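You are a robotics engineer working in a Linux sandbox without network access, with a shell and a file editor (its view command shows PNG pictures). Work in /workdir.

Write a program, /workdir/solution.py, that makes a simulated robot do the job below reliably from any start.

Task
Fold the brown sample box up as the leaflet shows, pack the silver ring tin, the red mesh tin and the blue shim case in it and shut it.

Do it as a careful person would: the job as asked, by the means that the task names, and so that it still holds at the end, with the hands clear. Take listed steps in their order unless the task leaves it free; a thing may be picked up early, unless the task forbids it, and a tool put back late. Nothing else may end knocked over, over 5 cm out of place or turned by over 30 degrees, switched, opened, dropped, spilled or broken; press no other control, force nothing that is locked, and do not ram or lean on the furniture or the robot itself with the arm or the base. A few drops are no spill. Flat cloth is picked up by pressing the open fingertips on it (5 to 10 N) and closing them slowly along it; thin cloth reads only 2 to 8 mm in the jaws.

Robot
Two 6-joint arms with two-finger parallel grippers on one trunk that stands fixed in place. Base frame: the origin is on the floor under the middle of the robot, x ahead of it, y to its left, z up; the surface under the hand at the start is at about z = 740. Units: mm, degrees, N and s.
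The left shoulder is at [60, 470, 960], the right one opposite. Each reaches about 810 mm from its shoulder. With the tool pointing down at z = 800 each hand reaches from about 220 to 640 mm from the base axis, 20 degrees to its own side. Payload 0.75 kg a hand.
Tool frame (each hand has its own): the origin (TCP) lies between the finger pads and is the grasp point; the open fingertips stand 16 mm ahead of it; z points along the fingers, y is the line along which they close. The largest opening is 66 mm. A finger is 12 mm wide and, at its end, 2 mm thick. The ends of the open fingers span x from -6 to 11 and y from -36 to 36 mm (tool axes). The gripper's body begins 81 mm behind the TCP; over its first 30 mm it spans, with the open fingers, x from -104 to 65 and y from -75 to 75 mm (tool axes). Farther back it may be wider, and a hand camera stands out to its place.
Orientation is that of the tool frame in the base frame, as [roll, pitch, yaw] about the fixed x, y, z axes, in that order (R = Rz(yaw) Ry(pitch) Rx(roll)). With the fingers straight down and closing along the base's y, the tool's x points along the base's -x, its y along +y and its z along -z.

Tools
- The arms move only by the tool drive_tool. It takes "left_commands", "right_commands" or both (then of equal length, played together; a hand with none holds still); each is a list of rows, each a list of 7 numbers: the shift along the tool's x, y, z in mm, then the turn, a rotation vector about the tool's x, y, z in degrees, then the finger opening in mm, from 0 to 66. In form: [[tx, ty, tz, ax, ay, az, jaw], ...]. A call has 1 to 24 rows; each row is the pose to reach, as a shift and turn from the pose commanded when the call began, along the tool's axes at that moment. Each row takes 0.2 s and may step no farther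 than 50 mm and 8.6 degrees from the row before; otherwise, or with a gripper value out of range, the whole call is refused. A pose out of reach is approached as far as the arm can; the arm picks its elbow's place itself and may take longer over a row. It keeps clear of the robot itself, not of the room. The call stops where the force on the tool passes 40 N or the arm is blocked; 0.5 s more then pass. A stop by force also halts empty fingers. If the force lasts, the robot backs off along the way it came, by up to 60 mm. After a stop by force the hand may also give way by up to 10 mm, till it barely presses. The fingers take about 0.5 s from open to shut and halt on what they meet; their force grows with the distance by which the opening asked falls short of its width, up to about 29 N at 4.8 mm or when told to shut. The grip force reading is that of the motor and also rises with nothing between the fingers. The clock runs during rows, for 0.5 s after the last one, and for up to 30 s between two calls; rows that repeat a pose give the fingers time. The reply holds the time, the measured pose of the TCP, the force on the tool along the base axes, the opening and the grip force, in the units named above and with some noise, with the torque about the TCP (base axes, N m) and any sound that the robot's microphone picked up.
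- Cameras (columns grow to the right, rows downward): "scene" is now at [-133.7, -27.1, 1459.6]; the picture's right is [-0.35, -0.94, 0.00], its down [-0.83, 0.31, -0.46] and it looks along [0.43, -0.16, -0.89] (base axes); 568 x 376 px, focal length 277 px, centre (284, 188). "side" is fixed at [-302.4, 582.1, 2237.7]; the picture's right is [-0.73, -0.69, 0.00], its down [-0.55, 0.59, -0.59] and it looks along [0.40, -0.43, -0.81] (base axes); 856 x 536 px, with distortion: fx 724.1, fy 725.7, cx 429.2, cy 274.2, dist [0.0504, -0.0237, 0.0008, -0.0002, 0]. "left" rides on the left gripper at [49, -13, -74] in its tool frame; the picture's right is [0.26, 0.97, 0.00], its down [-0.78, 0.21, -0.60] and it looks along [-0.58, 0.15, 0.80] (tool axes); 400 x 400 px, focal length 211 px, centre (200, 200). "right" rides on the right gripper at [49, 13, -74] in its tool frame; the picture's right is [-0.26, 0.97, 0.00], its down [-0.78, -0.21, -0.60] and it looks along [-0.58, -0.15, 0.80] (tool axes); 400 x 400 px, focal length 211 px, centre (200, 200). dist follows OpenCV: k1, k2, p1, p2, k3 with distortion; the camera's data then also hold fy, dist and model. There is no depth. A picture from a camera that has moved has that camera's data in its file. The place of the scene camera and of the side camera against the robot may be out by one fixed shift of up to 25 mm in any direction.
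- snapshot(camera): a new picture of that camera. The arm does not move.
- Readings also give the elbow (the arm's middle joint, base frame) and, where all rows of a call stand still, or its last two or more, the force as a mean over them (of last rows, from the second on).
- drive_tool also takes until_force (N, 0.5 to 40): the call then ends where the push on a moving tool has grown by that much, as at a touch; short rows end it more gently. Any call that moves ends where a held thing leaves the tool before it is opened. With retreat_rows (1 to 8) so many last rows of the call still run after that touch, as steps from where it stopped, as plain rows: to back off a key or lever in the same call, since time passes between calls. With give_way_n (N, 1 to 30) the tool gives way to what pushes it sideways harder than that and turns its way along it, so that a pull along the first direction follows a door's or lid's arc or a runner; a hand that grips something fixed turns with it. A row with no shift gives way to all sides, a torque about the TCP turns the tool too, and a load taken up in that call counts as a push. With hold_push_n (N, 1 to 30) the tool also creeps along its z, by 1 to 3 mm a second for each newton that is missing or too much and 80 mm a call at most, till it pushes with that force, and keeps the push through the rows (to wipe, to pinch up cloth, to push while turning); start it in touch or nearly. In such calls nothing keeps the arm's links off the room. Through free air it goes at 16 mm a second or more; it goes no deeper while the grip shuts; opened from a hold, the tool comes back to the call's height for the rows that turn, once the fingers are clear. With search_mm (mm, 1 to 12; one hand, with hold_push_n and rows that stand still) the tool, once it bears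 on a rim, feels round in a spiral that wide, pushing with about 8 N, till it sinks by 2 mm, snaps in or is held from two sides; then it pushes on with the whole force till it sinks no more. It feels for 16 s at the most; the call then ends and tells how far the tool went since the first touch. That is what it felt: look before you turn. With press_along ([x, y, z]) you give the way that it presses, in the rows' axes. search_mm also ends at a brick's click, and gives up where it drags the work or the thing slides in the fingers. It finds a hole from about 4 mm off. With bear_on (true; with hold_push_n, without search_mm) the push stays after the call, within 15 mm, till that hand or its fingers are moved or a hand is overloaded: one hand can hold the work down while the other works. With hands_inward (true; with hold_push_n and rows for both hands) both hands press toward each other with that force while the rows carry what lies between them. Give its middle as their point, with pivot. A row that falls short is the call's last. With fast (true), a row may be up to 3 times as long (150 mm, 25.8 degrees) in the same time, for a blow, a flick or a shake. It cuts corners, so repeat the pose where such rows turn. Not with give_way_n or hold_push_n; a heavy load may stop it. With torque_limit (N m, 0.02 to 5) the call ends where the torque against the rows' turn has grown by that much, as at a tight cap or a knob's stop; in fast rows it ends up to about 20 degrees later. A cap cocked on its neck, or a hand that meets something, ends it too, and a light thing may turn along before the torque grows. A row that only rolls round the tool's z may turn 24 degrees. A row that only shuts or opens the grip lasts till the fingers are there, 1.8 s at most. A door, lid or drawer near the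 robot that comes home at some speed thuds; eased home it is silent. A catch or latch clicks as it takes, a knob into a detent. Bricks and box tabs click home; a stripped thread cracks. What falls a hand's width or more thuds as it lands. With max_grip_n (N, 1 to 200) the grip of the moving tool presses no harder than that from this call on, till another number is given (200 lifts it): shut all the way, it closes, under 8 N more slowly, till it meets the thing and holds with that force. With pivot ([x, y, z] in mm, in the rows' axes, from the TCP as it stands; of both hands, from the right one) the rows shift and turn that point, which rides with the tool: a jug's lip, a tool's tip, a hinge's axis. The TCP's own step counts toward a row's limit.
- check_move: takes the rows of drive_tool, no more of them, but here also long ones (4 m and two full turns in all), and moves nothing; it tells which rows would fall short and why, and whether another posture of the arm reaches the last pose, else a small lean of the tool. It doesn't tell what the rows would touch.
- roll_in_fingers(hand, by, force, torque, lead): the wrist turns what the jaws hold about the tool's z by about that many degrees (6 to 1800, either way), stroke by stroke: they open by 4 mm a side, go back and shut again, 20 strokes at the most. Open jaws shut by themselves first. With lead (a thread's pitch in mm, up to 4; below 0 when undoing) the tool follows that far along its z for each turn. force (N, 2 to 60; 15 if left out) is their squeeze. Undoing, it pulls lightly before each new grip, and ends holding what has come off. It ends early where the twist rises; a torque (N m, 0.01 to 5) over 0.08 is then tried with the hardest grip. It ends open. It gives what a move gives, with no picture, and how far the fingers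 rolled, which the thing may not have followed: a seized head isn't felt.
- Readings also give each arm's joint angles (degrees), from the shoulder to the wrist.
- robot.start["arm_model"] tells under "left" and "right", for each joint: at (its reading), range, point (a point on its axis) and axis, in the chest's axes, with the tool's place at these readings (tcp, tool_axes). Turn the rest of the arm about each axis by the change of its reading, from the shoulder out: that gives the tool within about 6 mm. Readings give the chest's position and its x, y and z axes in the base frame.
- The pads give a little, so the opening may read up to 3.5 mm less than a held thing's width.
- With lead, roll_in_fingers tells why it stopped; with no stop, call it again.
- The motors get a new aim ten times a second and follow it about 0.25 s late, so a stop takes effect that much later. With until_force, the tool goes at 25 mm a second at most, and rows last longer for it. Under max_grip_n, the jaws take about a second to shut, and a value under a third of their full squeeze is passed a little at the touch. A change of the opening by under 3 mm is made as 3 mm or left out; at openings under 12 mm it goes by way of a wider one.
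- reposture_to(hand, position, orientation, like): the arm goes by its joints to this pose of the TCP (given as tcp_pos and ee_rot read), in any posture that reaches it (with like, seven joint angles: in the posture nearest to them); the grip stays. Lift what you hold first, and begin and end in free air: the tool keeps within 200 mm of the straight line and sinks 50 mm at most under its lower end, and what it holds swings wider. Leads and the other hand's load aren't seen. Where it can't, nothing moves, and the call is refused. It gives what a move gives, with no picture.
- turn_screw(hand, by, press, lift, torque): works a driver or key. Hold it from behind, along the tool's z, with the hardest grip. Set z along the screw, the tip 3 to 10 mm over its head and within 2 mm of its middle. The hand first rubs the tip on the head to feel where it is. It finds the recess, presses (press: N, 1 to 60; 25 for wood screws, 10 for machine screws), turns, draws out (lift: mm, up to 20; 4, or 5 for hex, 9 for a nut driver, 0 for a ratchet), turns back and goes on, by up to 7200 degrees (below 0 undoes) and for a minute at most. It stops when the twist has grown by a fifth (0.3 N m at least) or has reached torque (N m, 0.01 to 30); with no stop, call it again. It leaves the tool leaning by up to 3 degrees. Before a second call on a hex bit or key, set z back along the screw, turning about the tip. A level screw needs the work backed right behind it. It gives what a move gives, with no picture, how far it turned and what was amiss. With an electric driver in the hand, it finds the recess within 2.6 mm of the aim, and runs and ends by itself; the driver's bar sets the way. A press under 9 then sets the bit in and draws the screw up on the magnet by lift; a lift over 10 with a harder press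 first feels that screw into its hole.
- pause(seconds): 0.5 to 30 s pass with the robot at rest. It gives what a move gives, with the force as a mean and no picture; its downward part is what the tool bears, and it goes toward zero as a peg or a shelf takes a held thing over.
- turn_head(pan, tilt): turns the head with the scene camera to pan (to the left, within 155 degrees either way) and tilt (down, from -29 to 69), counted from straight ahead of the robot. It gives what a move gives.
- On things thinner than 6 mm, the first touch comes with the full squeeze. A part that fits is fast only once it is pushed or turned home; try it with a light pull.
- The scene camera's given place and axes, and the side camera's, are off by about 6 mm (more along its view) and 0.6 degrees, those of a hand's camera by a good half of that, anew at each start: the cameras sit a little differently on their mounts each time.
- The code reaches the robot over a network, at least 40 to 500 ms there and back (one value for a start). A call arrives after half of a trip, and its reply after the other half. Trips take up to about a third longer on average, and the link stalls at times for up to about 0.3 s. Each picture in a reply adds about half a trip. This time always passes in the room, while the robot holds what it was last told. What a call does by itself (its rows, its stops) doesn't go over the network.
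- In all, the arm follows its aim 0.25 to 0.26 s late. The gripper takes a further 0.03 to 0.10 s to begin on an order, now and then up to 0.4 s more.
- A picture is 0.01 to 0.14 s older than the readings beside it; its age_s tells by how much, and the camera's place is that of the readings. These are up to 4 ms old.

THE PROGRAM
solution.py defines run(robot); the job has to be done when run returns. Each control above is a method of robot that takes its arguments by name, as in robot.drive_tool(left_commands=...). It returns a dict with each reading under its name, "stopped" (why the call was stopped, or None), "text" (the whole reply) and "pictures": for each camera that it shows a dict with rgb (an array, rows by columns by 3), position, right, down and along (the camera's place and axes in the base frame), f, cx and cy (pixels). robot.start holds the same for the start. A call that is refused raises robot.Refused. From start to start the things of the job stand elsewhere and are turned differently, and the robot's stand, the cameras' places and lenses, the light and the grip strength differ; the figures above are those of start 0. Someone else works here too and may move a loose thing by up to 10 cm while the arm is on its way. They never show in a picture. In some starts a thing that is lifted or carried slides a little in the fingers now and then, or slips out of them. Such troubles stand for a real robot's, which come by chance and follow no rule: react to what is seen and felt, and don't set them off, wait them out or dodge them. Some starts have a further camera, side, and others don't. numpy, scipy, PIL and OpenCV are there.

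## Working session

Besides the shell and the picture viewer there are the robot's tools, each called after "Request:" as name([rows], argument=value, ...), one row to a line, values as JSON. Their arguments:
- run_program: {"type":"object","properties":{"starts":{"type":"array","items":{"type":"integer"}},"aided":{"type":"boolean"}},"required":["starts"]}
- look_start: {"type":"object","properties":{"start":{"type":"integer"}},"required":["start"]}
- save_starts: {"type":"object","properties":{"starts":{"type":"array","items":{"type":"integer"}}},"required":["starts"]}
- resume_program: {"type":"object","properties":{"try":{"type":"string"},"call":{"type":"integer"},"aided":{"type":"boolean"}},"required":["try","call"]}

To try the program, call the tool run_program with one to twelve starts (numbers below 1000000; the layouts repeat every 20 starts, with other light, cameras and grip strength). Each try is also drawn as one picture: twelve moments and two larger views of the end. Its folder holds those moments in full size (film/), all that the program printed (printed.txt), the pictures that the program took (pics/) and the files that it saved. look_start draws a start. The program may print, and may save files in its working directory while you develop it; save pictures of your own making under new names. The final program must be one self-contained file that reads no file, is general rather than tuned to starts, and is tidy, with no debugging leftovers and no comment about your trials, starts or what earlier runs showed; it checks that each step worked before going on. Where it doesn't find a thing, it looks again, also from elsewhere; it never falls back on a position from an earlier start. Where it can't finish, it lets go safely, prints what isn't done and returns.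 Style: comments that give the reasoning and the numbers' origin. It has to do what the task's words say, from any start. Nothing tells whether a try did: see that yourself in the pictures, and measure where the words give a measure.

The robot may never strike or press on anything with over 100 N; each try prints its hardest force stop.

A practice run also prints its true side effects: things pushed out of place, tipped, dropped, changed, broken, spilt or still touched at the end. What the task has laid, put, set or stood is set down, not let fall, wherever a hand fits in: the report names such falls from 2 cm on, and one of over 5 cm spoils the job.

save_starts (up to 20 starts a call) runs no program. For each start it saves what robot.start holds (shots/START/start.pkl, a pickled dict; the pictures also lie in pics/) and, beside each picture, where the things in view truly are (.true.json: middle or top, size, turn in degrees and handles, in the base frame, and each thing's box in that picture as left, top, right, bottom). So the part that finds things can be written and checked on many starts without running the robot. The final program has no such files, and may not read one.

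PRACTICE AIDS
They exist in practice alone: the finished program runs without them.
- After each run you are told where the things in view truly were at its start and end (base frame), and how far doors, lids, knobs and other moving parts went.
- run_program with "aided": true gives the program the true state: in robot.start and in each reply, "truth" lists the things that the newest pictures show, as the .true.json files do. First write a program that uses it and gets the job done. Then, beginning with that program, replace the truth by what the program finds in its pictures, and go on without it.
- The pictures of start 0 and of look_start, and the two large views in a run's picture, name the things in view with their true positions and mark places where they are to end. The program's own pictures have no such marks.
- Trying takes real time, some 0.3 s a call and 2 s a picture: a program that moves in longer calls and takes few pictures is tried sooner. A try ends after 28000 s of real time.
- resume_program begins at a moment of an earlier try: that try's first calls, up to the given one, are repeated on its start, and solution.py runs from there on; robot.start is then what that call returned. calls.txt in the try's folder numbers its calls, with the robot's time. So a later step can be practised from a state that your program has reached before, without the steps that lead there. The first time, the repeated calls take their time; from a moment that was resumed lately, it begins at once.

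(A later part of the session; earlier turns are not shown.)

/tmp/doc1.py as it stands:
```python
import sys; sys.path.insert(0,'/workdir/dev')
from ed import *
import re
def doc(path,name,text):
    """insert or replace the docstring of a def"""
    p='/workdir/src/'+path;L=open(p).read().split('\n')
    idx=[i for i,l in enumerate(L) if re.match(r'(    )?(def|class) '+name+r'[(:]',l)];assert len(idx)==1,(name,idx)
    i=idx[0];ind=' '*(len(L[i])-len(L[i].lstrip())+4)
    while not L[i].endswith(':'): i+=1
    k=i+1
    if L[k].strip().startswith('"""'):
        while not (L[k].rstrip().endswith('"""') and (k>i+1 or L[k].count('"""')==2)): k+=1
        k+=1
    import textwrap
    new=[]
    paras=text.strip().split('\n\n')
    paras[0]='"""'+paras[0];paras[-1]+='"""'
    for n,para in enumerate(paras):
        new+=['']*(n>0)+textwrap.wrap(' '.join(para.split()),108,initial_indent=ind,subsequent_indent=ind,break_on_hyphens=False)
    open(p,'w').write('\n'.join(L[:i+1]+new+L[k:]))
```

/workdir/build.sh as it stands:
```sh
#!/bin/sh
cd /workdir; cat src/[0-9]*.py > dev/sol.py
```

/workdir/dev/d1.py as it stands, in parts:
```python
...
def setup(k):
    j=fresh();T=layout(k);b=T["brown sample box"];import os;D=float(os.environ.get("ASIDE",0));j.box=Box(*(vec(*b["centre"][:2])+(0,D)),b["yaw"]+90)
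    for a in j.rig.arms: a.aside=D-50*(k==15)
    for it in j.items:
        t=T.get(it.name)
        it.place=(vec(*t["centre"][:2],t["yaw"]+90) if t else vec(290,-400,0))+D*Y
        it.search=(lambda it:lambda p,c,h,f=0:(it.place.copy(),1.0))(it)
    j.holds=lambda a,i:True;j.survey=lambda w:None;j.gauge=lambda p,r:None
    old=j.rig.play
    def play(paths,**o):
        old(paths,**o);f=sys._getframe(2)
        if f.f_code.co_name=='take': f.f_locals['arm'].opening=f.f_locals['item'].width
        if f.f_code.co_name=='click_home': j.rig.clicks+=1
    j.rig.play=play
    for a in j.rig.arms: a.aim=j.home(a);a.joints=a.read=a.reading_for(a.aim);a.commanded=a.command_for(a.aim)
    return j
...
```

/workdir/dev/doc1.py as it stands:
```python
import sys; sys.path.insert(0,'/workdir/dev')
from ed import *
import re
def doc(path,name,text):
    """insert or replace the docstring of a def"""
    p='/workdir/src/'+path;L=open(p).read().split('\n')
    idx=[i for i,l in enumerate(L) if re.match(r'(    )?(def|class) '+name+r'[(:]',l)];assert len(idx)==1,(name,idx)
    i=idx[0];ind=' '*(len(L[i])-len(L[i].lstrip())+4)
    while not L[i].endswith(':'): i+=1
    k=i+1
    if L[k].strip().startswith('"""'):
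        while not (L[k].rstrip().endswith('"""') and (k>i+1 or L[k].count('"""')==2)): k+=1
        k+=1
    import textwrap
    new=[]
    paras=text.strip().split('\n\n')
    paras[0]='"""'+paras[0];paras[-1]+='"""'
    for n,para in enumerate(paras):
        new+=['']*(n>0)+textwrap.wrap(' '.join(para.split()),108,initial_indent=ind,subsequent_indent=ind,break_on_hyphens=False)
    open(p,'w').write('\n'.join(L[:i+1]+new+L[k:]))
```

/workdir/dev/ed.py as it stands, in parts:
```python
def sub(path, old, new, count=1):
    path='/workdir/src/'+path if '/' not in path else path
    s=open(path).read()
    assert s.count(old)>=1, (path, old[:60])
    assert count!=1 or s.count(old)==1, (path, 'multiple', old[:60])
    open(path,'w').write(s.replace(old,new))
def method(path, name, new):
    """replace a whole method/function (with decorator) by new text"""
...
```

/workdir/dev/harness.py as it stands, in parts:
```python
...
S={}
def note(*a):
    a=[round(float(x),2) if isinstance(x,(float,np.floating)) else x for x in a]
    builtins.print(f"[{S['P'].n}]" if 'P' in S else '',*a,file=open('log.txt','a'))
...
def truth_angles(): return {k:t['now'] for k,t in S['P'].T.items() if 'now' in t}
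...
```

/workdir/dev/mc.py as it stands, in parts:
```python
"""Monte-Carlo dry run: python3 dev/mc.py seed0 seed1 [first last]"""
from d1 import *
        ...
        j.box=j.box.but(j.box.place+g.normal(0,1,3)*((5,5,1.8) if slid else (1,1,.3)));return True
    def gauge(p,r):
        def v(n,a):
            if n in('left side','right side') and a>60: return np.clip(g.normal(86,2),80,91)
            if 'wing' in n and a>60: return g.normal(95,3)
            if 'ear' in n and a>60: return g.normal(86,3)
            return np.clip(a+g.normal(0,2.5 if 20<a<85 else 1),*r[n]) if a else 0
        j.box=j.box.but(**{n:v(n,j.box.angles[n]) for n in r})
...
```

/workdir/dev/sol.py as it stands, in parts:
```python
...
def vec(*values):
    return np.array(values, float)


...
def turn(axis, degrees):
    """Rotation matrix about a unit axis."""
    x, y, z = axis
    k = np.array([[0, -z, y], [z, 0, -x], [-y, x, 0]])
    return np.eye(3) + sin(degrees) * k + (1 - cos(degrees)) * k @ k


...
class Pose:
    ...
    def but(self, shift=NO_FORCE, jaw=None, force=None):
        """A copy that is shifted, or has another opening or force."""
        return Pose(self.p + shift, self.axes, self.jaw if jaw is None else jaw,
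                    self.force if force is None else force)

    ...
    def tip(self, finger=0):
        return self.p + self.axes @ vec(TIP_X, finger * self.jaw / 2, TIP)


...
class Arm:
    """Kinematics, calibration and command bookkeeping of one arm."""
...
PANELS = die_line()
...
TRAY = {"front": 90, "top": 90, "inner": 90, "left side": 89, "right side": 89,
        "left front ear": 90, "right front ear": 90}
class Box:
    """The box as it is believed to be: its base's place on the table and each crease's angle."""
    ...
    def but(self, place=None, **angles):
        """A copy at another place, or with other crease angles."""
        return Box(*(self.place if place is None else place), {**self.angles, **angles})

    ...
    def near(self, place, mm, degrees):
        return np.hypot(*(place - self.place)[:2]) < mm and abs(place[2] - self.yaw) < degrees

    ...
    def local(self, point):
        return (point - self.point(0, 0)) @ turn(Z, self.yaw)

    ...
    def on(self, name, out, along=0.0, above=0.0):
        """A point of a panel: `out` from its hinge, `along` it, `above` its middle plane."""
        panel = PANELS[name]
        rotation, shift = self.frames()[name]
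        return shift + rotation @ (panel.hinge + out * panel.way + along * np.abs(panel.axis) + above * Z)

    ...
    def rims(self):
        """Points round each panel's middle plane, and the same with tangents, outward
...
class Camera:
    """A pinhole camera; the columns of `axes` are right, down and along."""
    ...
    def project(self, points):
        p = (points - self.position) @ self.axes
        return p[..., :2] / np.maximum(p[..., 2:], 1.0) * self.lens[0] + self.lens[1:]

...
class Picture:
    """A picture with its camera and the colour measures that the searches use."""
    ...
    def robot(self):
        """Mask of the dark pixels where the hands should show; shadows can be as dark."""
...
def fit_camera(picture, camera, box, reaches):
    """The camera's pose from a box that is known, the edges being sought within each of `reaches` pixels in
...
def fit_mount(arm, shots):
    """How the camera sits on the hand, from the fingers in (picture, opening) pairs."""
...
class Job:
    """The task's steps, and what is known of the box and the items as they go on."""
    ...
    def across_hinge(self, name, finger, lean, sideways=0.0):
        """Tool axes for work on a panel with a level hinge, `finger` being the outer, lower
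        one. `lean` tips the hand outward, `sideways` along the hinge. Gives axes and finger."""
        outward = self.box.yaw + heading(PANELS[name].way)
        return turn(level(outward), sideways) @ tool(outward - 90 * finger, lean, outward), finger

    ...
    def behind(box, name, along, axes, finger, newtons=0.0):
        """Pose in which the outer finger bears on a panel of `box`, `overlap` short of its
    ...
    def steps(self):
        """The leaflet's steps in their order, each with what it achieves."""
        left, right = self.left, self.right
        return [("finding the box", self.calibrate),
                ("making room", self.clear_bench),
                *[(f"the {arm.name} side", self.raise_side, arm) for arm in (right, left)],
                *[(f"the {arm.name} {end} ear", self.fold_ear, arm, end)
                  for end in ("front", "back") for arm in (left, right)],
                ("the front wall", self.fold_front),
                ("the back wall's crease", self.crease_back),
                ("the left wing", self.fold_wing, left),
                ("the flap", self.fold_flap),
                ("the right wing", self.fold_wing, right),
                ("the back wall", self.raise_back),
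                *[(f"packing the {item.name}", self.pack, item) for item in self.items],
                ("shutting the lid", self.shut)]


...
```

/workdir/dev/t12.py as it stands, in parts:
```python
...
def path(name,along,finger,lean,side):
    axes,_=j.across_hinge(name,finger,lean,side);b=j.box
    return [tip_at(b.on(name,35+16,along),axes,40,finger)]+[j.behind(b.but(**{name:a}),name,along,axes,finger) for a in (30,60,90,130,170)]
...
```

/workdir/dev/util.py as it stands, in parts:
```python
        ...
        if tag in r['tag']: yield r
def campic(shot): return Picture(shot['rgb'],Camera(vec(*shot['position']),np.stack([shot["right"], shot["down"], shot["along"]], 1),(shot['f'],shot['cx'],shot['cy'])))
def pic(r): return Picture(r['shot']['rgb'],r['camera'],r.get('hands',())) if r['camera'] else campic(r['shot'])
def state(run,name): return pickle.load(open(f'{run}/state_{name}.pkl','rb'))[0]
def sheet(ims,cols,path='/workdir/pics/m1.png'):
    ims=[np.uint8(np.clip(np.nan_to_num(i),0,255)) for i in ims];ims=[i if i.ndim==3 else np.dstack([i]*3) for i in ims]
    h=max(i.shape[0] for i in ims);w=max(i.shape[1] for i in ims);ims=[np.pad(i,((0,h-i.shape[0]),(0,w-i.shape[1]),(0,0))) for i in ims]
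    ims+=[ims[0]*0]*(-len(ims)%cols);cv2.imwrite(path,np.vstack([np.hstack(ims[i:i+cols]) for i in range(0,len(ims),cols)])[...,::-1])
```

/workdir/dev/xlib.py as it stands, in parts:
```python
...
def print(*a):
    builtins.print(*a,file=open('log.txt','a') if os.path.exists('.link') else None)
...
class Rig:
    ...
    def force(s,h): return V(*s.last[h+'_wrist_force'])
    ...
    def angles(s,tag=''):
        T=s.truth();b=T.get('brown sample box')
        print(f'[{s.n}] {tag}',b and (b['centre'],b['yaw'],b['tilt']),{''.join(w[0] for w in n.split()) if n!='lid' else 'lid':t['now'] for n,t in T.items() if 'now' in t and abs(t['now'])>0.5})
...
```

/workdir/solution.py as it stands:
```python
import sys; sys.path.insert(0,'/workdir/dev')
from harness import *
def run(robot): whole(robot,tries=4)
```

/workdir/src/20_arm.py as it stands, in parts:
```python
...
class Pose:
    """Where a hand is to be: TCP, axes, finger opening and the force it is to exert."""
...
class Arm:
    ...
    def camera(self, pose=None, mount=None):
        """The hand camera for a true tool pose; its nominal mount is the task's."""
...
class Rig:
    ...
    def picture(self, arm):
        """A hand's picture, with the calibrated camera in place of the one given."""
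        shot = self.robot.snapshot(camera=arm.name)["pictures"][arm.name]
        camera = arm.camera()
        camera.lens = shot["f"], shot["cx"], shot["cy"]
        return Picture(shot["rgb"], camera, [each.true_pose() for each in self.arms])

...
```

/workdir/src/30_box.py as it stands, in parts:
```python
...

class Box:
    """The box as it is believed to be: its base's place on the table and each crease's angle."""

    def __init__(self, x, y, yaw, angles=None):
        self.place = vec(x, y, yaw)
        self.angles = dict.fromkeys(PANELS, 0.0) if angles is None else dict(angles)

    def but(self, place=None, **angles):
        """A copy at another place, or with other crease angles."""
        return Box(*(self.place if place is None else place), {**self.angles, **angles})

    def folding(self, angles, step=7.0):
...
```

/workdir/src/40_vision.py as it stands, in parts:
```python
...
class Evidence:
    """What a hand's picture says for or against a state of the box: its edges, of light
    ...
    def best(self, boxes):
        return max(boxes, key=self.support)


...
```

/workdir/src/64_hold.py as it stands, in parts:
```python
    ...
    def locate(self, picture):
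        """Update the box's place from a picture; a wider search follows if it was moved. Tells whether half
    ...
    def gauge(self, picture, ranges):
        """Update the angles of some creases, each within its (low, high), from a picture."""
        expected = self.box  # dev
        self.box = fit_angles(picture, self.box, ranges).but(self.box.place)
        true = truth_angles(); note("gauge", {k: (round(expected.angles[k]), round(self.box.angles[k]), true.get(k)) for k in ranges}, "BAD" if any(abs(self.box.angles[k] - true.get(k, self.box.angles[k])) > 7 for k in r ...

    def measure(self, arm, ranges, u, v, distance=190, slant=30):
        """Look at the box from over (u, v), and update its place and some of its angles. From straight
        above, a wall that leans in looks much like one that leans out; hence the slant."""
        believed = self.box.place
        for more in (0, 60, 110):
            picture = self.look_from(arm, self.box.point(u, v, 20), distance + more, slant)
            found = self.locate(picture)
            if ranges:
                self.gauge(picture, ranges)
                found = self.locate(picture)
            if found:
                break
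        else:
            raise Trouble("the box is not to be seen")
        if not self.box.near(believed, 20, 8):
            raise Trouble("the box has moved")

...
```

View /workdir/pics/m1.png

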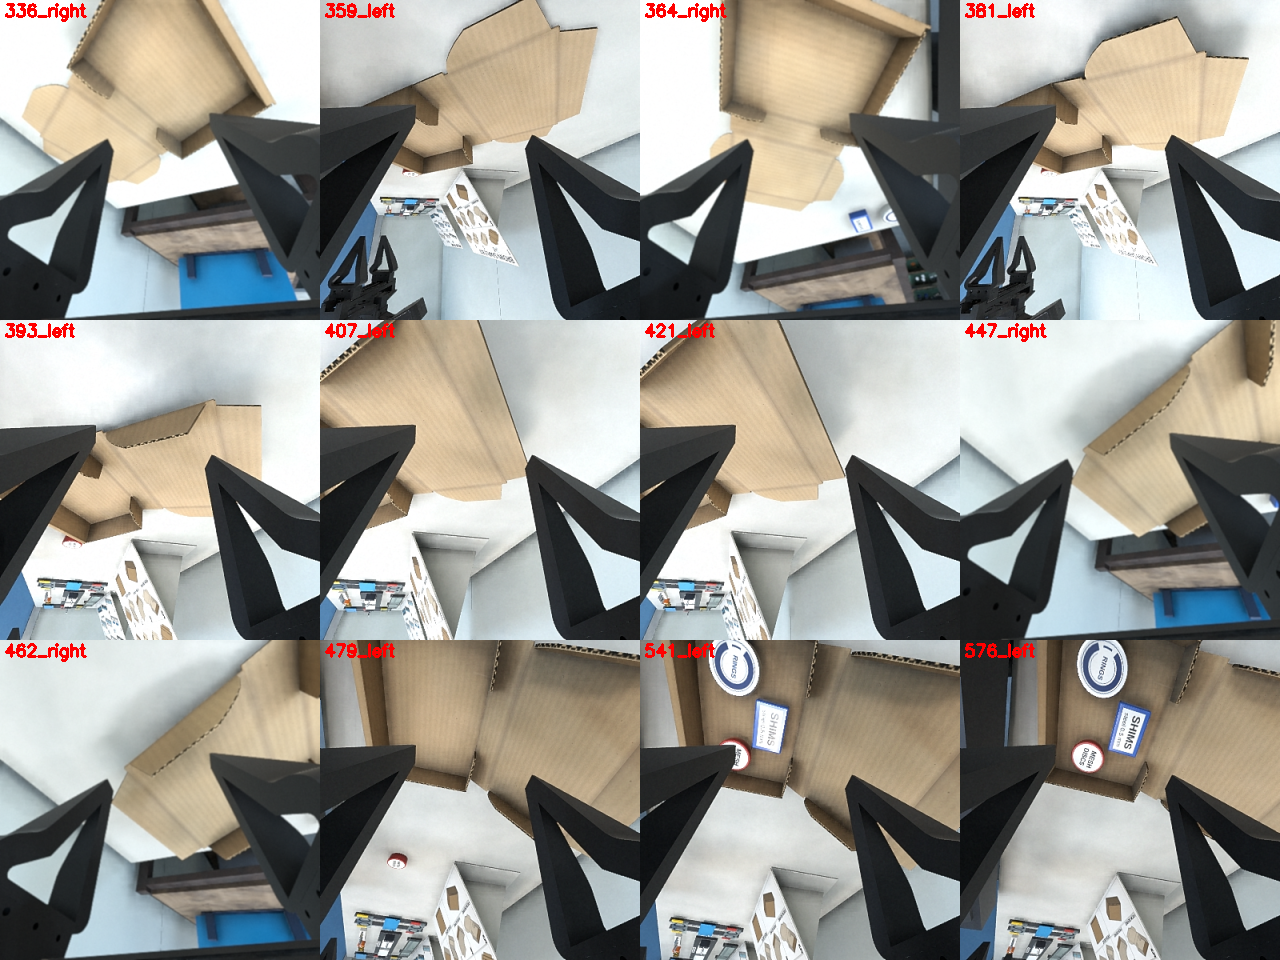

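```bash
cd /workdir && sed -n 340,367p runs/067_start44/calls.txt | awk '{printf "%s(%s %s) ",$1,$2,substr($4,1,5)}'; echo; for d in runs/06[68]_*; do echo $d; awk '/11 the flap/{f=1} /12 the right/{f=0} f' $d/log.txt | grep -E "gauge|under|pinned|folded|homed|held|flap [0-9]" | sed 's/T\[[^]]*\] [0-9-]* //; s/front=[^ ]* //; s/inner.*lid=/lid=/; s/inner.*//; s/ rbe.*//' | cut -c1-150; done | head -60
```

```text
340(1051.7 snaps) 341(1058.3 drive) 342(1059.6 drive) 343(1060.7 drive) 344(1061.8 drive) 345(1066.9 drive) 346(1072.2 drive) 347(1076.5 drive) 348(1078.2 pause) 349(1080.8 drive) 350(1084.8 drive) 351(1090.1 drive) 352(1094.0 drive) 353(1094.2 snaps) 354(1100.7 drive) 355(1102.1 drive) 356(1103.2 drive) 357(1104.3 drive) 358(1109.4 drive) 359(1114.7 drive) 360(1118.8 drive) 361(1120.5 pause) 362(1123.4 drive) 363(1127.3 drive) 364(1132.6 drive) 365(1136.5 drive) 366(1136.7 snaps) 367(1142.2 drive) 
runs/066_start35
[351] flap 30 -12 42 1
[355] under l tip [238.5  36.4  25.4] err [-0.7  1.8 -3. ] F [  0.9 -10.   -2.3] jaw 66.0 t0 back=10 lid=6
[357] pinned l tip [239.   37.1  24.9] err [-0.2  2.5 -3.4] F [-0.1 -7.5 -3.6] jaw 66.0 t16 back=10 flap=22 lid=6
[358] folded l tip [211.3  37.3  38.1] err [-10.7   4.5   0.7] F [ 3.7 -9.2 -0.7] jaw 40.0 t16 back=10 flap=124 lid=6
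[358] homed l tip [211.3  37.3  38.1] err [-10.7   4.5   0.7] F [ 3.7 -9.2 -0.7] jaw 40.0 t16 back=10 flap=124 lid=6
[359] held l tip [211.1  37.3  38.2] err [-10.8   4.5   0.8] F [ 4.3 -6.7 -2. ] jaw 40.2 t16 back=10 flap=124 lid=6
[364] gauge {'back': (15, 15, 10.7), 'flap': (60, 66, 66.2)} 
runs/066_start36
[344] flap 30 -12 48 1
[346] under l tip [240.1  35.7  31.4] err [-0.7  0.6 -0.3] F [ 0.8 -9.2 -4.1] jaw 66.0 t0 back=14 
[349] pinned l tip [241.1  36.2  31.2] err [ 0.3  1.1 -0.5] F [ 1.  -5.1 -4.3] jaw 66.0 t15 back=15 flap=25 
[350] folded l tip [214.2  37.9  40.8] err [-9.2  4.8  2. ] F [ 5.2 -9.2 -2.6] jaw 39.8 t15 back=15 flap=122 
[350] homed l tip [214.2  37.9  40.8] err [-9.2  4.8  2. ] F [ 5.2 -9.2 -2.6] jaw 39.8 t15 back=15 flap=122 
[351] held l tip [214.1  38.   40.8] err [-9.3  4.9  2. ] F [ 3.7 -7.9 -2.2] jaw 39.8 t15 back=15 flap=123 
[357] gauge {'back': (14, 15, 15.1), 'flap': (60, 66, 67.0)} 
runs/066_start38
[364] flap 30 -12 42 1
[367] under l tip [238.7  34.5  28.3] err [-0.5 -0.1 -0.1] F [-1.1  1.9 -1.5] jaw 65.7 t0 back=10 lid=2
[369] pinned l tip [242.2  33.2  29.7] err [ 3.1 -1.4  1.4] F [ 0.2  1.1 -2.5] jaw 66.1 t12 back=10 flap=21 lid=2
[370] folded l tip [217.2  36.5  37.1] err [-4.7  3.7 -0.3] F [ 4.3 -7.8 -2. ] jaw 39.9 t12 back=10 flap=110 lid=2
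[370] homed l tip [217.2  36.5  37.1] err [-4.7  3.7 -0.3] F [ 4.3 -7.8 -2. ] jaw 39.9 t12 back=10 flap=110 lid=2
[371] held l tip [217.1  36.5  37.2] err [-4.9  3.7 -0.2] F [ 4.3 -7.  -1.9] jaw 39.9 t12 back=10 flap=110 lid=2
[376] gauge {'back': (12, 12, 10.7), 'flap': (60, 60, 60.2)} 
runs/068_start41
[335] flap 30 -12 42 1
[339] under l tip [238.8  32.8  32. ] err [-0.3 -1.8  3.7] F [-1.1  4.3 -2.7] jaw 65.9 t0 back=15 
[341] pinned l tip [238.6  32.4  33.1] err [-0.5 -2.2  4.8] F [ 0.1 -0.2 -4.3] jaw 65.9 t15 back=15 flap=32 
[342] folded l tip [209.5  36.1  41.9] err [-12.4   3.3   4.5] F [  3.9 -10.8  -1.2] jaw 40.0 t15 back=15 flap=121 
[342] homed l tip [209.5  36.1  41.9] err [-12.4   3.3   4.5] F [  3.9 -10.8  -1.2] jaw 40.0 t15 back=15 flap=121 
[343] held l tip [209.4  36.   41.9] err [-12.5   3.2   4.5] F [  4.2 -10.3  -1.2] jaw 40.3 t15 back=15 flap=122 
[348] gauge {'back': (15, 15, 15.1), 'flap': (60, 64, 64.6)} 
runs/068_start44
[361] flap 30 -12 42 1
[365] under l tip [239.3  35.2  26.9] err [ 0.2  0.6 -1.4] F [ 0.3  2.7 -4.3] jaw 65.5 t0 back=13 
[367] pinned l tip [238.6  34.3  29.2] err [-0.6 -0.3  0.9] F [ 0.9 -1.2 -4.4] jaw 66.1 t14 back=14 flap=29 
[368] folded l tip [208.4  37.   40.3] err [-13.5   4.3   2.9] F [ 2.7 -6.5 -0.9] jaw 39.9 t14 back=14 flap=120 
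[368] homed l tip [208.4  37.   40.3] err [-13.5   4.3   2.9] F [ 2.7 -6.5 -0.9] jaw 39.9 t14 back=14 flap=120 
[369] held l tip [208.4  37.   40.4] err [-13.5   4.3   3. ] F [ 3.  -5.5 -1.8] jaw 39.9 t14 back=14 flap=120 
[374] gauge {'back': (12, 15, 13.7), 'flap': (60, 61, 64.9)} 
```

```bash
cd /workdir && cat > dev/probe.py <<'E'
def run(robot):
    T={}
    for c in ('scene','left','right','side'):
        try: r=robot.snapshot(camera=c)
        except Exception as e: continue
        for t in r.get('truth',[]): T[t['name'].replace('brown sample box ','')]=t
    b=T.get('brown sample box',{});print(b.get('centre'),b.get('yaw'),b.get('tilt'),{k:t['now'] for k,t in T.items() if 'now' in t})
    print({k:robot.start[k] for k in robot.start if k.endswith(('tcp_pos','force','opening'))})
E
cp dev/probe.py solution.py
```

```text
(no output)
```

Request:
resume_program(try="runs/067_start44", call=345, aided=true)

```text
start 44: the program ran to its end; ended at 1068 s after 4 calls; force stops 0; side effects: none; picture: runs/069_start44/film.png
truly, at the start (base frame, mm): brown sample box middle [360.0, -149.0, 741.0], turned -99.0 degrees; silver ring tin middle [274.0, 40.0, 749.0], turned -68.0 degrees; brown sample box inside top [362.0, -149.0, 743.0], turned -99.0 degrees; red mesh tin middle [314.0, -387.0, 749.0], turned -88.0 degrees; blue shim case middle [359.0, 65.0, 749.0], turned -75.0 degrees; brown sample box right back ear middle [432.0, -275.0, 741.0], turned to 0.0 degrees (shut 90.0, open 0.0); brown sample box right side middle [343.0, -261.0, 741.0], turned to 0.0 degrees (shut 90.0, open 0.0); brown sample box left front ear middle [286.0, -23.0, 741.0], turned to -0.0 degrees (shut 90.0, open 0.0); brown sample box right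 lid wing middle [521.0, -279.0, 741.0], turned to 0.0 degrees (shut 90.0, open 0.0); brown sample box right front ear middle [251.0, -246.0, 741.0], turned to -0.0 degrees (shut 90.0, open 0.0); brown sample box left side middle [378.0, -37.0, 741.0], turned to 0.0 degrees (shut 90.0, open 0.0); sample box leaflet middle [570.0, -536.0, 873.0], turned -83.0 degrees; brown sample box back wall middle [450.0, -163.0, 741.0], turned to -0.0 degrees (shut 90.0, open 0.0); brown sample box front wall middle [271.0, -135.0, 741.0], turned to -0.0 degrees (shut 90.0, open 0.0); brown sample box wall top middle [246.0, -131.0, 741.0], turned to -0.0 degrees (shut 90.0, open 0.0); brown sample box inner wall middle [222.0, -127.0, 741.0], turned to 0.0 degrees (shut 90.0, open 0.0)
truly, at the end (base frame, mm): brown sample box middle [315.0, -189.0, 741.0], turned -41.0 degrees; silver ring tin middle [252.0, 147.0, 749.0], turned -25.0 degrees; brown sample box inside top [316.0, -187.0, 743.0], turned -41.0 degrees; red mesh tin middle [314.0, -387.0, 749.0], turned -88.0 degrees; blue shim case middle [324.0, 148.0, 749.0], turned -90.0 degrees; brown sample box lid flap middle [479.0, 1.0, 791.0], turned to 0.1 degrees (shut 90.0, open 0.0); brown sample box lid middle [427.0, -58.0, 770.0], turned to -0.2 degrees (shut 90.0, open 0.0); brown sample box right lid wing middle [507.0, -124.0, 771.0], turned to 1.5 degrees (shut 90.0, open 0.0); brown sample box left lid wing middle [362.0, -3.0, 786.0], turned to 94.5 degrees (shut 90.0, open 0.0); brown sample box back wall middle [374.0, -121.0, 747.0], turned to 15.3 degrees (shut 90.0, open 0.0); brown sample box right back ear middle [410.0, -181.0, 763.0], turned to 84.1 degrees (shut 90.0, open 0.0); brown sample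 box left back ear middle [309.0, -93.0, 763.0], turned to 83.0 degrees (shut 90.0, open 0.0); brown sample box right side middle [384.0, -249.0, 763.0], turned to 90.0 degrees (shut 90.0, open 0.0); brown sample box left side middle [245.0, -129.0, 763.0], turned to 89.4 degrees (shut 90.0, open 0.0); brown sample box inner wall middle [274.0, -236.0, 763.0], turned to 88.4 degrees (shut 90.0, open 0.0); brown sample box wall top middle [272.0, -239.0, 785.0], turned to 90.7 degrees (shut 90.0, open 0.0)
truly, parts that move: brown sample box right back ear turns from 90 (shut) to 0 (open) degrees: 0 at the start, -43.8 to 142.1 on the way, 84.1 at the end; brown sample box right side turns from 90 (shut) to 0 (open) degrees: 0 at the start, 0 to 150.3 on the way, 90 at the end; brown sample box left front ear turns from 90 (shut) to 0 (open) degrees: -0 at the start, -27.9 to 143.5 on the way, 89.5 at the end; brown sample box right lid wing turns from 90 (shut) to 0 (open) degrees: 0 at the start, 0 to 1.5 on the way, 1.5 at the end; brown sample box right front ear turns from 90 (shut) to 0 (open) degrees: -0 at the start, -43.9 to 135.5 on the way, 89.5 at the end; brown sample box left side turns from 90 (shut) to 0 (open) degrees: 0 at the start, 0 to 146.2 on the way, 89.4 at the end; brown sample box back wall turns from 90 (shut) to 0 (open) degrees: -0 at the start, -0.6 to 90.6 on the way, 15.3 at the end; brown sample box front wall turns from 90 (shut) to 0 (open) degrees: -0 at the start, -0.1 to 92.5 on the way, 89.3 at the end
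[315.0, -189.0, 741.0] -41.0 0 {'lid flap': 0.1, 'lid': -0.2, 'right lid wing': 1.5, 'left lid wing': 94.5, 'back wall': 15.3, 'right back ear': 84.1, 'left back ear': 83.0, 'right side': 90.0, 'left side': 89.4, 'inner wall': 88.4, 'wall top': 90.7}
{'left_tcp_pos': [453.9, 19.6, 783.0], 'left_wrist_force': [-0.8, -0.6, -3.3], 'left_opening': 65.8, 'left_grip_force': 0.0, 'right_tcp_pos': [462.3, -99.1, 805.7], 'right_wrist_force': [0.7, 0.7, 4.0], 'right_opening': 0.0, 'right_grip_force': 15.8}
```

Request:
resume_program(try="runs/067_start44", call=346, aided=true)

```text
start 44: the program ran to its end; ended at 1073 s after 4 calls; force stops 0; side effects: sample box lid is still touched; sample box flap is still touched; picture: runs/070_start44/film.png
truly, at the start (base frame, mm): brown sample box middle [360.0, -149.0, 741.0], turned -99.0 degrees; silver ring tin middle [274.0, 40.0, 749.0], turned -68.0 degrees; brown sample box inside top [362.0, -149.0, 743.0], turned -99.0 degrees; red mesh tin middle [314.0, -387.0, 749.0], turned -88.0 degrees; blue shim case middle [359.0, 65.0, 749.0], turned -75.0 degrees; brown sample box right back ear middle [432.0, -275.0, 741.0], turned to 0.0 degrees (shut 90.0, open 0.0); brown sample box right side middle [343.0, -261.0, 741.0], turned to 0.0 degrees (shut 90.0, open 0.0); brown sample box left front ear middle [286.0, -23.0, 741.0], turned to -0.0 degrees (shut 90.0, open 0.0); brown sample box right lid wing middle [521.0, -279.0, 741.0], turned to 0.0 degrees (shut 90.0, open 0.0); brown sample box right front ear middle [251.0, -246.0, 741.0], turned to -0.0 degrees (shut 90.0, open 0.0); brown sample box left side middle [378.0, -37.0, 741.0], turned to 0.0 degrees (shut 90.0, open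 0.0); sample box leaflet middle [570.0, -536.0, 873.0], turned -83.0 degrees; brown sample box back wall middle [450.0, -163.0, 741.0], turned to -0.0 degrees (shut 90.0, open 0.0); brown sample box front wall middle [271.0, -135.0, 741.0], turned to -0.0 degrees (shut 90.0, open 0.0); brown sample box wall top middle [246.0, -131.0, 741.0], turned to -0.0 degrees (shut 90.0, open 0.0); brown sample box inner wall middle [222.0, -127.0, 741.0], turned to 0.0 degrees (shut 90.0, open 0.0)
truly, at the end (base frame, mm): brown sample box middle [316.0, -189.0, 760.0], turned -40.0 degrees; silver ring tin middle [252.0, 147.0, 749.0], turned -25.0 degrees; brown sample box inside top [318.0, -187.0, 761.0], turned -40.0 degrees; red mesh tin middle [314.0, -387.0, 749.0], turned -88.0 degrees; blue shim case middle [324.0, 148.0, 749.0], turned -90.0 degrees; brown sample box lid middle [428.0, -56.0, 741.0], turned to 0.0 degrees (shut 90.0, open 0.0); brown sample box lid flap middle [480.0, 5.0, 748.0], turned to 21.3 degrees (shut 90.0, open 0.0); brown sample box right lid wing middle [509.0, -121.0, 742.0], turned to 1.5 degrees (shut 90.0, open 0.0); brown sample box back wall middle [373.0, -121.0, 741.0], turned to 15.9 degrees (shut 90.0, open 0.0); brown sample box right back ear middle [414.0, -177.0, 762.0], turned to 84.1 degrees (shut 90.0, open 0.0); brown sample box left lid wing middle [365.0, 1.0, 758.0], turned to 94.5 degrees (shut 90.0, open 0.0); brown sample box left back ear middle [311.0, -90.0, 762.0], turned to 82.9 degrees (shut 90.0, open 0.0); brown sample box right side middle [390.0, -243.0, 781.0], turned to 90.0 degrees (shut 90.0, open 0.0); brown sample box left side middle [250.0, -125.0, 781.0], turned to 89.4 degrees (shut 90.0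, open 0.0); brown sample box wall top middle [283.0, -228.0, 820.0], turned to 90.7 degrees (shut 90.0, open 0.0); brown sample box front wall middle [277.0, -235.0, 800.0], turned to 89.3 degrees (shut 90.0, open 0.0)
truly, parts that move: brown sample box right back ear turns from 90 (shut) to 0 (open) degrees: 0 at the start, 0 to 84.1 on the way, 84.1 at the end; brown sample box right side turns from 90 (shut) to 0 (open) degrees: 0 at the start, 0 to 90 on the way, 90 at the end; brown sample box left front ear turns from 90 (shut) to 0 (open) degrees: -0 at the start, -0 to -0 on the way, -0 at the end; brown sample box right lid wing turns from 90 (shut) to 0 (open) degrees: 0 at the start, 0 to 1.5 on the way, 1.5 at the end; brown sample box right front ear turns from 90 (shut) to 0 (open) degrees: -0 at the start, -0 to -0 on the way, -0 at the end; brown sample box left side turns from 90 (shut) to 0 (open) degrees: 0 at the start, 0 to 89.4 on the way, 89.4 at the end; brown sample box back wall turns from 90 (shut) to 0 (open) degrees: -0 at the start, -0 to 15.9 on the way, 15.9 at the end; brown sample box front wall turns from 90 (shut) to 0 (open) degrees: -0 at the start, -0 to 89.3 on the way, 89.3 at the end
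[316.0, -189.0, 760.0] -40.0 16 {'lid': 0.0, 'lid flap': 21.3, 'right lid wing': 1.5, 'back wall': 15.9, 'right back ear': 84.1, 'left lid wing': 94.5, 'left back ear': 82.9, 'right side': 90.0, 'left side': 89.4, 'inner wall': 88.4, 'wall top': 90.7, 'front wall': 89.3}
{'left_tcp_pos': [457.2, 22.6, 783.5], 'left_wrist_force': [0.6, -0.3, -4.3], 'left_opening': 66.1, 'left_grip_force': 0.9, 'right_tcp_pos': [461.3, -101.2, 758.6], 'right_wrist_force': [1.1, -1.7, 28.0], 'right_opening': 0.0, 'right_grip_force': 15.7}
```

Request:
resume_program(try="runs/067_start44", call=347, aided=true)

```text
start 44: the program ran to its end; ended at 1078 s after 4 calls; force stops 0; side effects: sample box lid is still touched; picture: runs/071_start44/film.png
truly, at the start (base frame, mm): brown sample box middle [360.0, -149.0, 741.0], turned -99.0 degrees; silver ring tin middle [274.0, 40.0, 749.0], turned -68.0 degrees; brown sample box inside top [362.0, -149.0, 743.0], turned -99.0 degrees; red mesh tin middle [314.0, -387.0, 749.0], turned -88.0 degrees; blue shim case middle [359.0, 65.0, 749.0], turned -75.0 degrees; brown sample box right back ear middle [432.0, -275.0, 741.0], turned to 0.0 degrees (shut 90.0, open 0.0); brown sample box right side middle [343.0, -261.0, 741.0], turned to 0.0 degrees (shut 90.0, open 0.0); brown sample box left front ear middle [286.0, -23.0, 741.0], turned to -0.0 degrees (shut 90.0, open 0.0); brown sample box right lid wing middle [521.0, -279.0, 741.0], turned to 0.0 degrees (shut 90.0, open 0.0); brown sample box right front ear middle [251.0, -246.0, 741.0], turned to -0.0 degrees (shut 90.0, open 0.0); brown sample box left side middle [378.0, -37.0, 741.0], turned to 0.0 degrees (shut 90.0, open 0.0); sample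 box leaflet middle [570.0, -536.0, 873.0], turned -83.0 degrees; brown sample box back wall middle [450.0, -163.0, 741.0], turned to -0.0 degrees (shut 90.0, open 0.0); brown sample box front wall middle [271.0, -135.0, 741.0], turned to -0.0 degrees (shut 90.0, open 0.0); brown sample box wall top middle [246.0, -131.0, 741.0], turned to -0.0 degrees (shut 90.0, open 0.0); brown sample box inner wall middle [222.0, -127.0, 741.0], turned to 0.0 degrees (shut 90.0, open 0.0)
truly, at the end (base frame, mm): brown sample box middle [316.0, -189.0, 760.0], turned -40.0 degrees; silver ring tin middle [252.0, 147.0, 749.0], turned -25.0 degrees; brown sample box inside top [318.0, -187.0, 761.0], turned -40.0 degrees; red mesh tin middle [314.0, -387.0, 749.0], turned -88.0 degrees; blue shim case middle [324.0, 148.0, 749.0], turned -90.0 degrees; brown sample box lid middle [428.0, -56.0, 741.0], turned to 0.0 degrees (shut 90.0, open 0.0); brown sample box left lid wing middle [365.0, 1.0, 758.0], turned to 94.5 degrees (shut 90.0, open 0.0); brown sample box right lid wing middle [509.0, -121.0, 742.0], turned to 1.5 degrees (shut 90.0, open 0.0); brown sample box lid flap middle [481.0, 6.0, 744.0], turned to 8.7 degrees (shut 90.0, open 0.0); brown sample box back wall middle [373.0, -121.0, 741.0], turned to 15.9 degrees (shut 90.0, open 0.0); brown sample box right back ear middle [414.0, -177.0, 762.0], turned to 84.1 degrees (shut 90.0, open 0.0); brown sample box left back ear middle [311.0, -90.0, 762.0], turned to 82.9 degrees (shut 90.0, open 0.0); brown sample box right side middle [390.0, -243.0, 781.0], turned to 90.0 degrees (shut 90.0, open 0.0); brown sample box left side middle [250.0, -125.0, 781.0], turned to 89.4 degrees (shut 90.0, open 0.0); brown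 sample box inner wall middle [281.0, -230.0, 798.0], turned to 88.4 degrees (shut 90.0, open 0.0); brown sample box wall top middle [283.0, -228.0, 820.0], turned to 90.7 degrees (shut 90.0, open 0.0)
truly, parts that move: brown sample box right back ear turns from 90 (shut) to 0 (open) degrees: 0 at the start, 0 to 84.1 on the way, 84.1 at the end; brown sample box right side turns from 90 (shut) to 0 (open) degrees: 0 at the start, 0 to 90 on the way, 90 at the end; brown sample box left front ear turns from 90 (shut) to 0 (open) degrees: -0 at the start, -0 to -0 on the way, -0 at the end; brown sample box right lid wing turns from 90 (shut) to 0 (open) degrees: 0 at the start, 0 to 1.5 on the way, 1.5 at the end; brown sample box right front ear turns from 90 (shut) to 0 (open) degrees: -0 at the start, -0 to -0 on the way, -0 at the end; brown sample box left side turns from 90 (shut) to 0 (open) degrees: 0 at the start, 0 to 89.4 on the way, 89.4 at the end; brown sample box back wall turns from 90 (shut) to 0 (open) degrees: -0 at the start, -0 to 15.9 on the way, 15.9 at the end; brown sample box front wall turns from 90 (shut) to 0 (open) degrees: -0 at the start, -0 to -0 on the way, -0 at the end
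[316.0, -189.0, 760.0] -40.0 16 {'lid': 0.0, 'left lid wing': 94.5, 'right lid wing': 1.5, 'lid flap': 8.7, 'back wall': 15.9, 'right back ear': 84.1, 'left back ear': 82.9, 'right side': 90.0, 'left side': 89.4, 'inner wall': 88.4, 'wall top': 90.7}
{'left_tcp_pos': [418.5, -9.2, 791.0], 'left_wrist_force': [4.1, -4.7, -2.9], 'left_opening': 40.2, 'left_grip_force': 0.0, 'right_tcp_pos': [461.4, -101.2, 758.5], 'right_wrist_force': [0.3, -2.1, 29.2], 'right_opening': 0.0, 'right_grip_force': 15.7}
```

```bash
cd /workdir && ls runs/070_start44/pics runs/071_start44/pics | tail -22 | tr '\n' ' '; cat runs/071_start44/printed.txt
```

```text
runs/070_start44/pics: 404_scene.json 404_scene.png 405_left.json 405_left.png 406_right.json 406_right.png 407_side.json 407_side.png  runs/071_start44/pics: 405_scene.json 405_scene.png 406_left.json 406_left.png 407_right.json 407_right.png 408_side.json 408_side.png [316.0, -189.0, 760.0] -40.0 16 {'lid': 0.0, 'left lid wing': 94.5, 'right lid wing': 1.5, 'lid flap': 8.7, 'back wall': 15.9, 'right back ear': 84.1, 'left back ear': 82.9, 'right side': 90.0, 'left side': 89.4, 'inner wall': 88.4, 'wall top': 90.7}
{'left_tcp_pos': [418.5, -9.2, 791.0], 'left_wrist_force': [4.1, -4.7, -2.9], 'left_opening': 40.2, 'left_grip_force': 0.0, 'right_tcp_pos': [461.4, -101.2, 758.5], 'right_wrist_force': [0.3, -2.1, 29.2], 'right_opening': 0.0, 'right_grip_force': 15.7}
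```

```bash
cd /workdir && python3 - <<'E'
import cv2,numpy as np,glob
a=[cv2.imread(f) for f in ('runs/069_start44/pics/'+[x for x in sorted(__import__('os').listdir('runs/069_start44/pics')) if x.endswith('left.png')][-1],'runs/070_start44/pics/405_left.png','runs/070_start44/pics/406_right.png')]
cv2.imwrite('pics/m1.png',np.hstack(a))
E
python3 - <<'E'
import sys;sys.path.insert(0,'/workdir/dev')
from util import *
# nominal finger path for the flap: overlap of the fingertip beyond the flap edge, and contact
j=state('/workdir/runs/068_start44','s10');b=j.box.but(base=j.box.angles['back'],flap=25)
for lean in (42,48):
  ax,f=j.across_hinge('flap',1,lean,-12)
  for a in (25,32,39,46,53,60,68,75):
    bb=b.but(flap=a);p=j.behind(bb,'flap',30,ax,f,9);print(lean,a,bb.local(p.tip(f)),'edge',bb.local(bb.on('flap',35,30,-1.5)),(p.force@turn(Z,b.yaw)))
E
```

```text
42 25 [263.68  30.     6.75] edge [272.45  30.    14.93] [-3.8   0.    8.16]
42 32 [261.8   30.    10.59] edge [270.58  30.    18.78] [-4.77 -0.    7.63]
42 39 [259.47  30.    14.18] edge [268.24  30.    22.36] [-5.66 -0.    6.99]
42 46 [257.16  30.    17.  ] edge [265.49  30.    25.63] [-6.47  0.    6.25]
42 53 [255.14  30.    18.97] edge [262.36  30.    28.55] [-7.19 -0.    5.42]
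42 60 [252.9   30.    20.67] edge [258.9   30.    31.06] [-7.79  0.    4.5 ]
42 68 [250.11  30.    22.26] edge [254.6   30.    33.39] [-8.34 -0.    3.37]
42 75 [247.5   30.    23.33] edge [250.61  30.    34.92] [-8.69 -0.    2.33]
48 25 [262.87  30.     7.71] edge [272.45  30.    14.93] [-3.8   0.    8.16]
48 32 [260.99  30.    11.55] edge [270.58  30.    18.78] [-4.77 -0.    7.63]
48 39 [258.92  30.    14.81] edge [268.24  30.    22.36] [-5.66 -0.    6.99]
48 46 [257.16  30.    17.  ] edge [265.49  30.    25.63] [-6.47  0.    6.25]
48 53 [255.14  30.    18.97] edge [262.36  30.    28.55] [-7.19 -0.    5.42]
48 60 [252.9   30.    20.67] edge [258.9   30.    31.06] [-7.79  0.    4.5 ]
48 68 [250.11  30.    22.26] edge [254.6   30.    33.39] [-8.34 -0.    3.37]
48 75 [247.5   30.    23.33] edge [250.61  30.    34.92] [-8.69 -0.    2.33]
```

View /workdir/pics/m1.png

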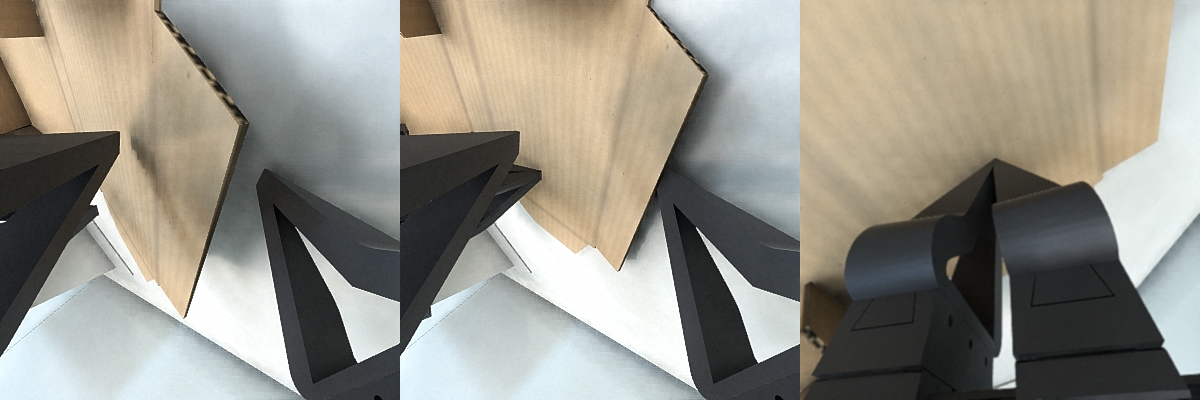

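```bash
cd /workdir && cat > /tmp/t2.py <<'E'
import sys;sys.path.insert(0,'/workdir/dev')
from util import *
def load(f):
    m=json.load(open(f.replace('.png','.json')));return cv2.imread(f)[...,::-1],m
arm=Arm('left');shots=[]
for f,jaw in (('032',65.9),('034',34)):
    rgb,m=load(f'runs/067_start44/pics/{f}_left.png');shots.append((Picture(rgb,None),jaw))
print(m)
arm.mount=fit_mount(arm,shots);print(arm.mount)
box=Box(316,-189,49.6).but(**TRAY,**{'left wing':94.5,'back':15.9,'base':15.9,'flap':21.3,'left back ear':83,'right back ear':84})
ims=[]
for f,b in (('runs/070_start44/pics/405_left.png',box),(sorted(glob.glob('runs/069_start44/pics/*left.png'))[-1],box.but(base=0,back=15.3,flap=0.1))):
    rgb,m=load(f);ax=np.stack([m['right'],m['down'],m['along']],1);cam=Camera(vec(*m['position']),ax,(m['f'],m['cx'],m['cy']))
    c,cov,n=fit_camera(Picture(rgb,cam),cam,b,(30,20,12,7,4,3,3))
    h=arm.camera(Pose(np.zeros(3),np.eye(3)));axes=c.axes@h.axes.T;p=Pose(c.position-axes@h.position,axes,66)
    print(n,'tips',b.local(p.tip(1)),b.local(p.tip(-1)),np.sqrt(np.diag(cov)) if n else '')
    im=rgb.copy();[cv2.circle(im,tuple(np.int32(q)),1,(255,0,0),-1) for q in c.project(b.rims()[0])];ims.append(im)
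sheet(ims,2)
E
python3 /tmp/t2.py
```

```text
{'position': [359.0, 13.3, 1004.1], 'right': [0.9618, 0.2624, 0.0788], 'down': [0.0914, -0.5784, 0.8106], 'along': [0.2582, -0.7724, -0.5802], 'f': 211.0, 'cx': 200.0, 'cy': 200.0, 'age_s': 0.131}
[-2.79  4.27  2.22 -0.03 -0.12 -0.25]
43 tips [272.22  25.87  12.01] [218.53  34.15  49.49] [1.74 0.52 1.67 0.27 0.65 0.33]
60 tips [266.54  27.83  10.89] [212.87  36.03  48.41] [0.48 0.36 0.72 0.16 0.23 0.22]
```

```bash
cd /workdir && python3 - <<'E'
exec(open('/workdir/dev/doc1.py').read())
f='40_vision.py'
method(f,'fit_angles','''
def fit_angles(evidence, box, ranges):
    """The angles of some creases, each sought within its (low, high), with the box's place
    refined along with them. Creases in a chain are tried in every combination."""
    for name, (low, high) in ranges.items():
        for child in (other for other in ranges if PANELS[other].parent == name):
            box = evidence.best(box.but(**{name: a, child: b}) for a in np.arange(low, high + 1, 5.0)
                                for b in np.arange(ranges[child][0], ranges[child][1] + 1, 6.0))
        box = evidence.best(box.but(**{name: a}) for a in np.arange(low, high + 1, 2.5))
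    for step in (1.5, 1, 0.6):
        for way in np.diag((1, 1, 0.4)):
            box = evidence.best(box.but(box.place + d * step * way) for d in (0, -1, 1))
        for name, limits in ranges.items():
            box = evidence.best(box.but(**{name: np.clip(box.angles[name] + d * step, *limits)})
                                for d in (0, -1, 1, -2, 2))
    return box
''')
f='64_hold.py'
method(f,'gauge','''
    def gauge(self, picture, ranges, believed):
        """Update the angles of some creases, each within its (low, high), from a picture. A panel
        that is not at the angle expected can pass for a shift of the whole box; so where the box
        seems to have shifted, the place `believed` before is tried too."""
        expected = self.box  # dev
        evidence = Evidence(picture, self.box)
        starts = [self.box] + [self.box.but(believed)] * (not self.box.near(believed, 4, 1.5))
        self.box = evidence.best(fit_angles(evidence, box, ranges) for box in starts)
        true = truth_angles(); note("gauge", {k: (round(expected.angles[k]), round(self.box.angles[k]), true.get(k)) for k in ranges}, "BAD" if any(abs(self.box.angles[k] - true.get(k, self.box.angles[k])) > 7 for k in ranges) else "", len(starts))
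''')
sub(f,"self.gauge(picture, ranges)","self.gauge(picture, ranges, believed)")
sub('dev/d1.py',"j.gauge=lambda p,r:None","j.gauge=lambda p,r,b:None")
sub('dev/mc.py',"def gauge(p,r):","def gauge(p,r,b):")
E
./build.sh; cat > /tmp/t3.py <<'E'
import sys;sys.path.insert(0,'/workdir/dev')
from util import *
import harness;harness.S['P']=type('P',(),dict(T={},n=0))();sol.note=print
box=Box(316,-189,49.6).but(**TRAY,**{'left wing':94.5,'back':15.5,'flap':9,'left back ear':83,'right back ear':84})
ims=[]
for n,fl in ((407,8.7),(421,12.8)):
    f=f'runs/067_start44/pics/{n}_left.png';rgb=cv2.imread(f)[...,::-1];m=json.load(open(f[:-3]+'json'));b=box.but(flap=fl)
    cam=Camera(vec(*m['position']),np.stack([m['right'],m['down'],m['along']],1),(m['f'],m['cx'],m['cy']))
    c,cov,k=fit_camera(Picture(rgb,cam),cam,b,(30,20,12,7,4,3,3));print(k,c.position-cam.position)
    j=Job.__new__(Job);j.box=b.but(b.place+(1,-2,.3),flap=60+6*(n>410));bel=j.box.place;P=Picture(rgb,c)
    j.locate(P);j.gauge(P,{"back": (0, 27), 'flap': (0, 120)},bel);j.locate(P)
    im=rgb.copy();[cv2.circle(im,tuple(np.int32(q)),1,(255,0,0),-1) for q in c.project(j.box.rims()[0])];ims.append(im)
sheet(ims,2)
E
python3 /tmp/t3.py
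```

```text
106 [10.2 -2.7 -2. ]
locate [-0.9  2.  -0.2] [ 316.1 -189.    49.7] 0.675 81 
gauge {'back': (16, 4, None), 'flap': (60, 40, None)}  1
locate [ 1.2 -1.  -0. ] [ 315.8 -188.5   50.1] 0.5966386554621849 71 
104 [15.7  1.3 -7.8]
locate [-1.1  2.6 -0.4] [ 315.9 -188.4   49.5] 0.5 74 
gauge {'back': (16, 2, None), 'flap': (66, 51, None)}  1
locate [ 0.9 -1.4 -0.1] [ 315.6 -187.8   50. ] 0.6239316239316239 73 
```

```bash
cd /workdir && python3 - <<'E'
exec(open('/workdir/dev/doc1.py').read())
sub('40_vision.py',"if PANELS[other].parent == name):","if hangs_on(other, name)):")
sub('30_box.py','''

class Box:
''','''

def hangs_on(name, other):
    """Whether a panel is carried along when another one is folded."""
    parent = PANELS[name].parent
    return parent is not None and (parent == other or hangs_on(parent, other))


class Box:
''')
E
./build.sh; time python3 /tmp/t3.py
```

```text
106 [10.2 -2.7 -2. ]
locate [-0.9  2.  -0.2] [ 316.1 -189.    49.7] 0.675 81 
gauge {'back': (16, 15, None), 'flap': (60, 10, None)}  1
locate [ 0.2 -0.1  0.1] [ 316.3 -189.1   49.8] 0.9557522123893806 108 
104 [15.7  1.3 -7.8]
locate [-1.1  2.6 -0.4] [ 315.9 -188.4   49.5] 0.5 74 
gauge {'back': (16, 15, None), 'flap': (66, 16, None)}  1
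locate [ 0.4 -0.5  0.2] [ 316.3 -188.9   49.7] 0.9469026548672567 107 
real	0m4.550s
user	0m4.511s
sys	0m0.083s
```

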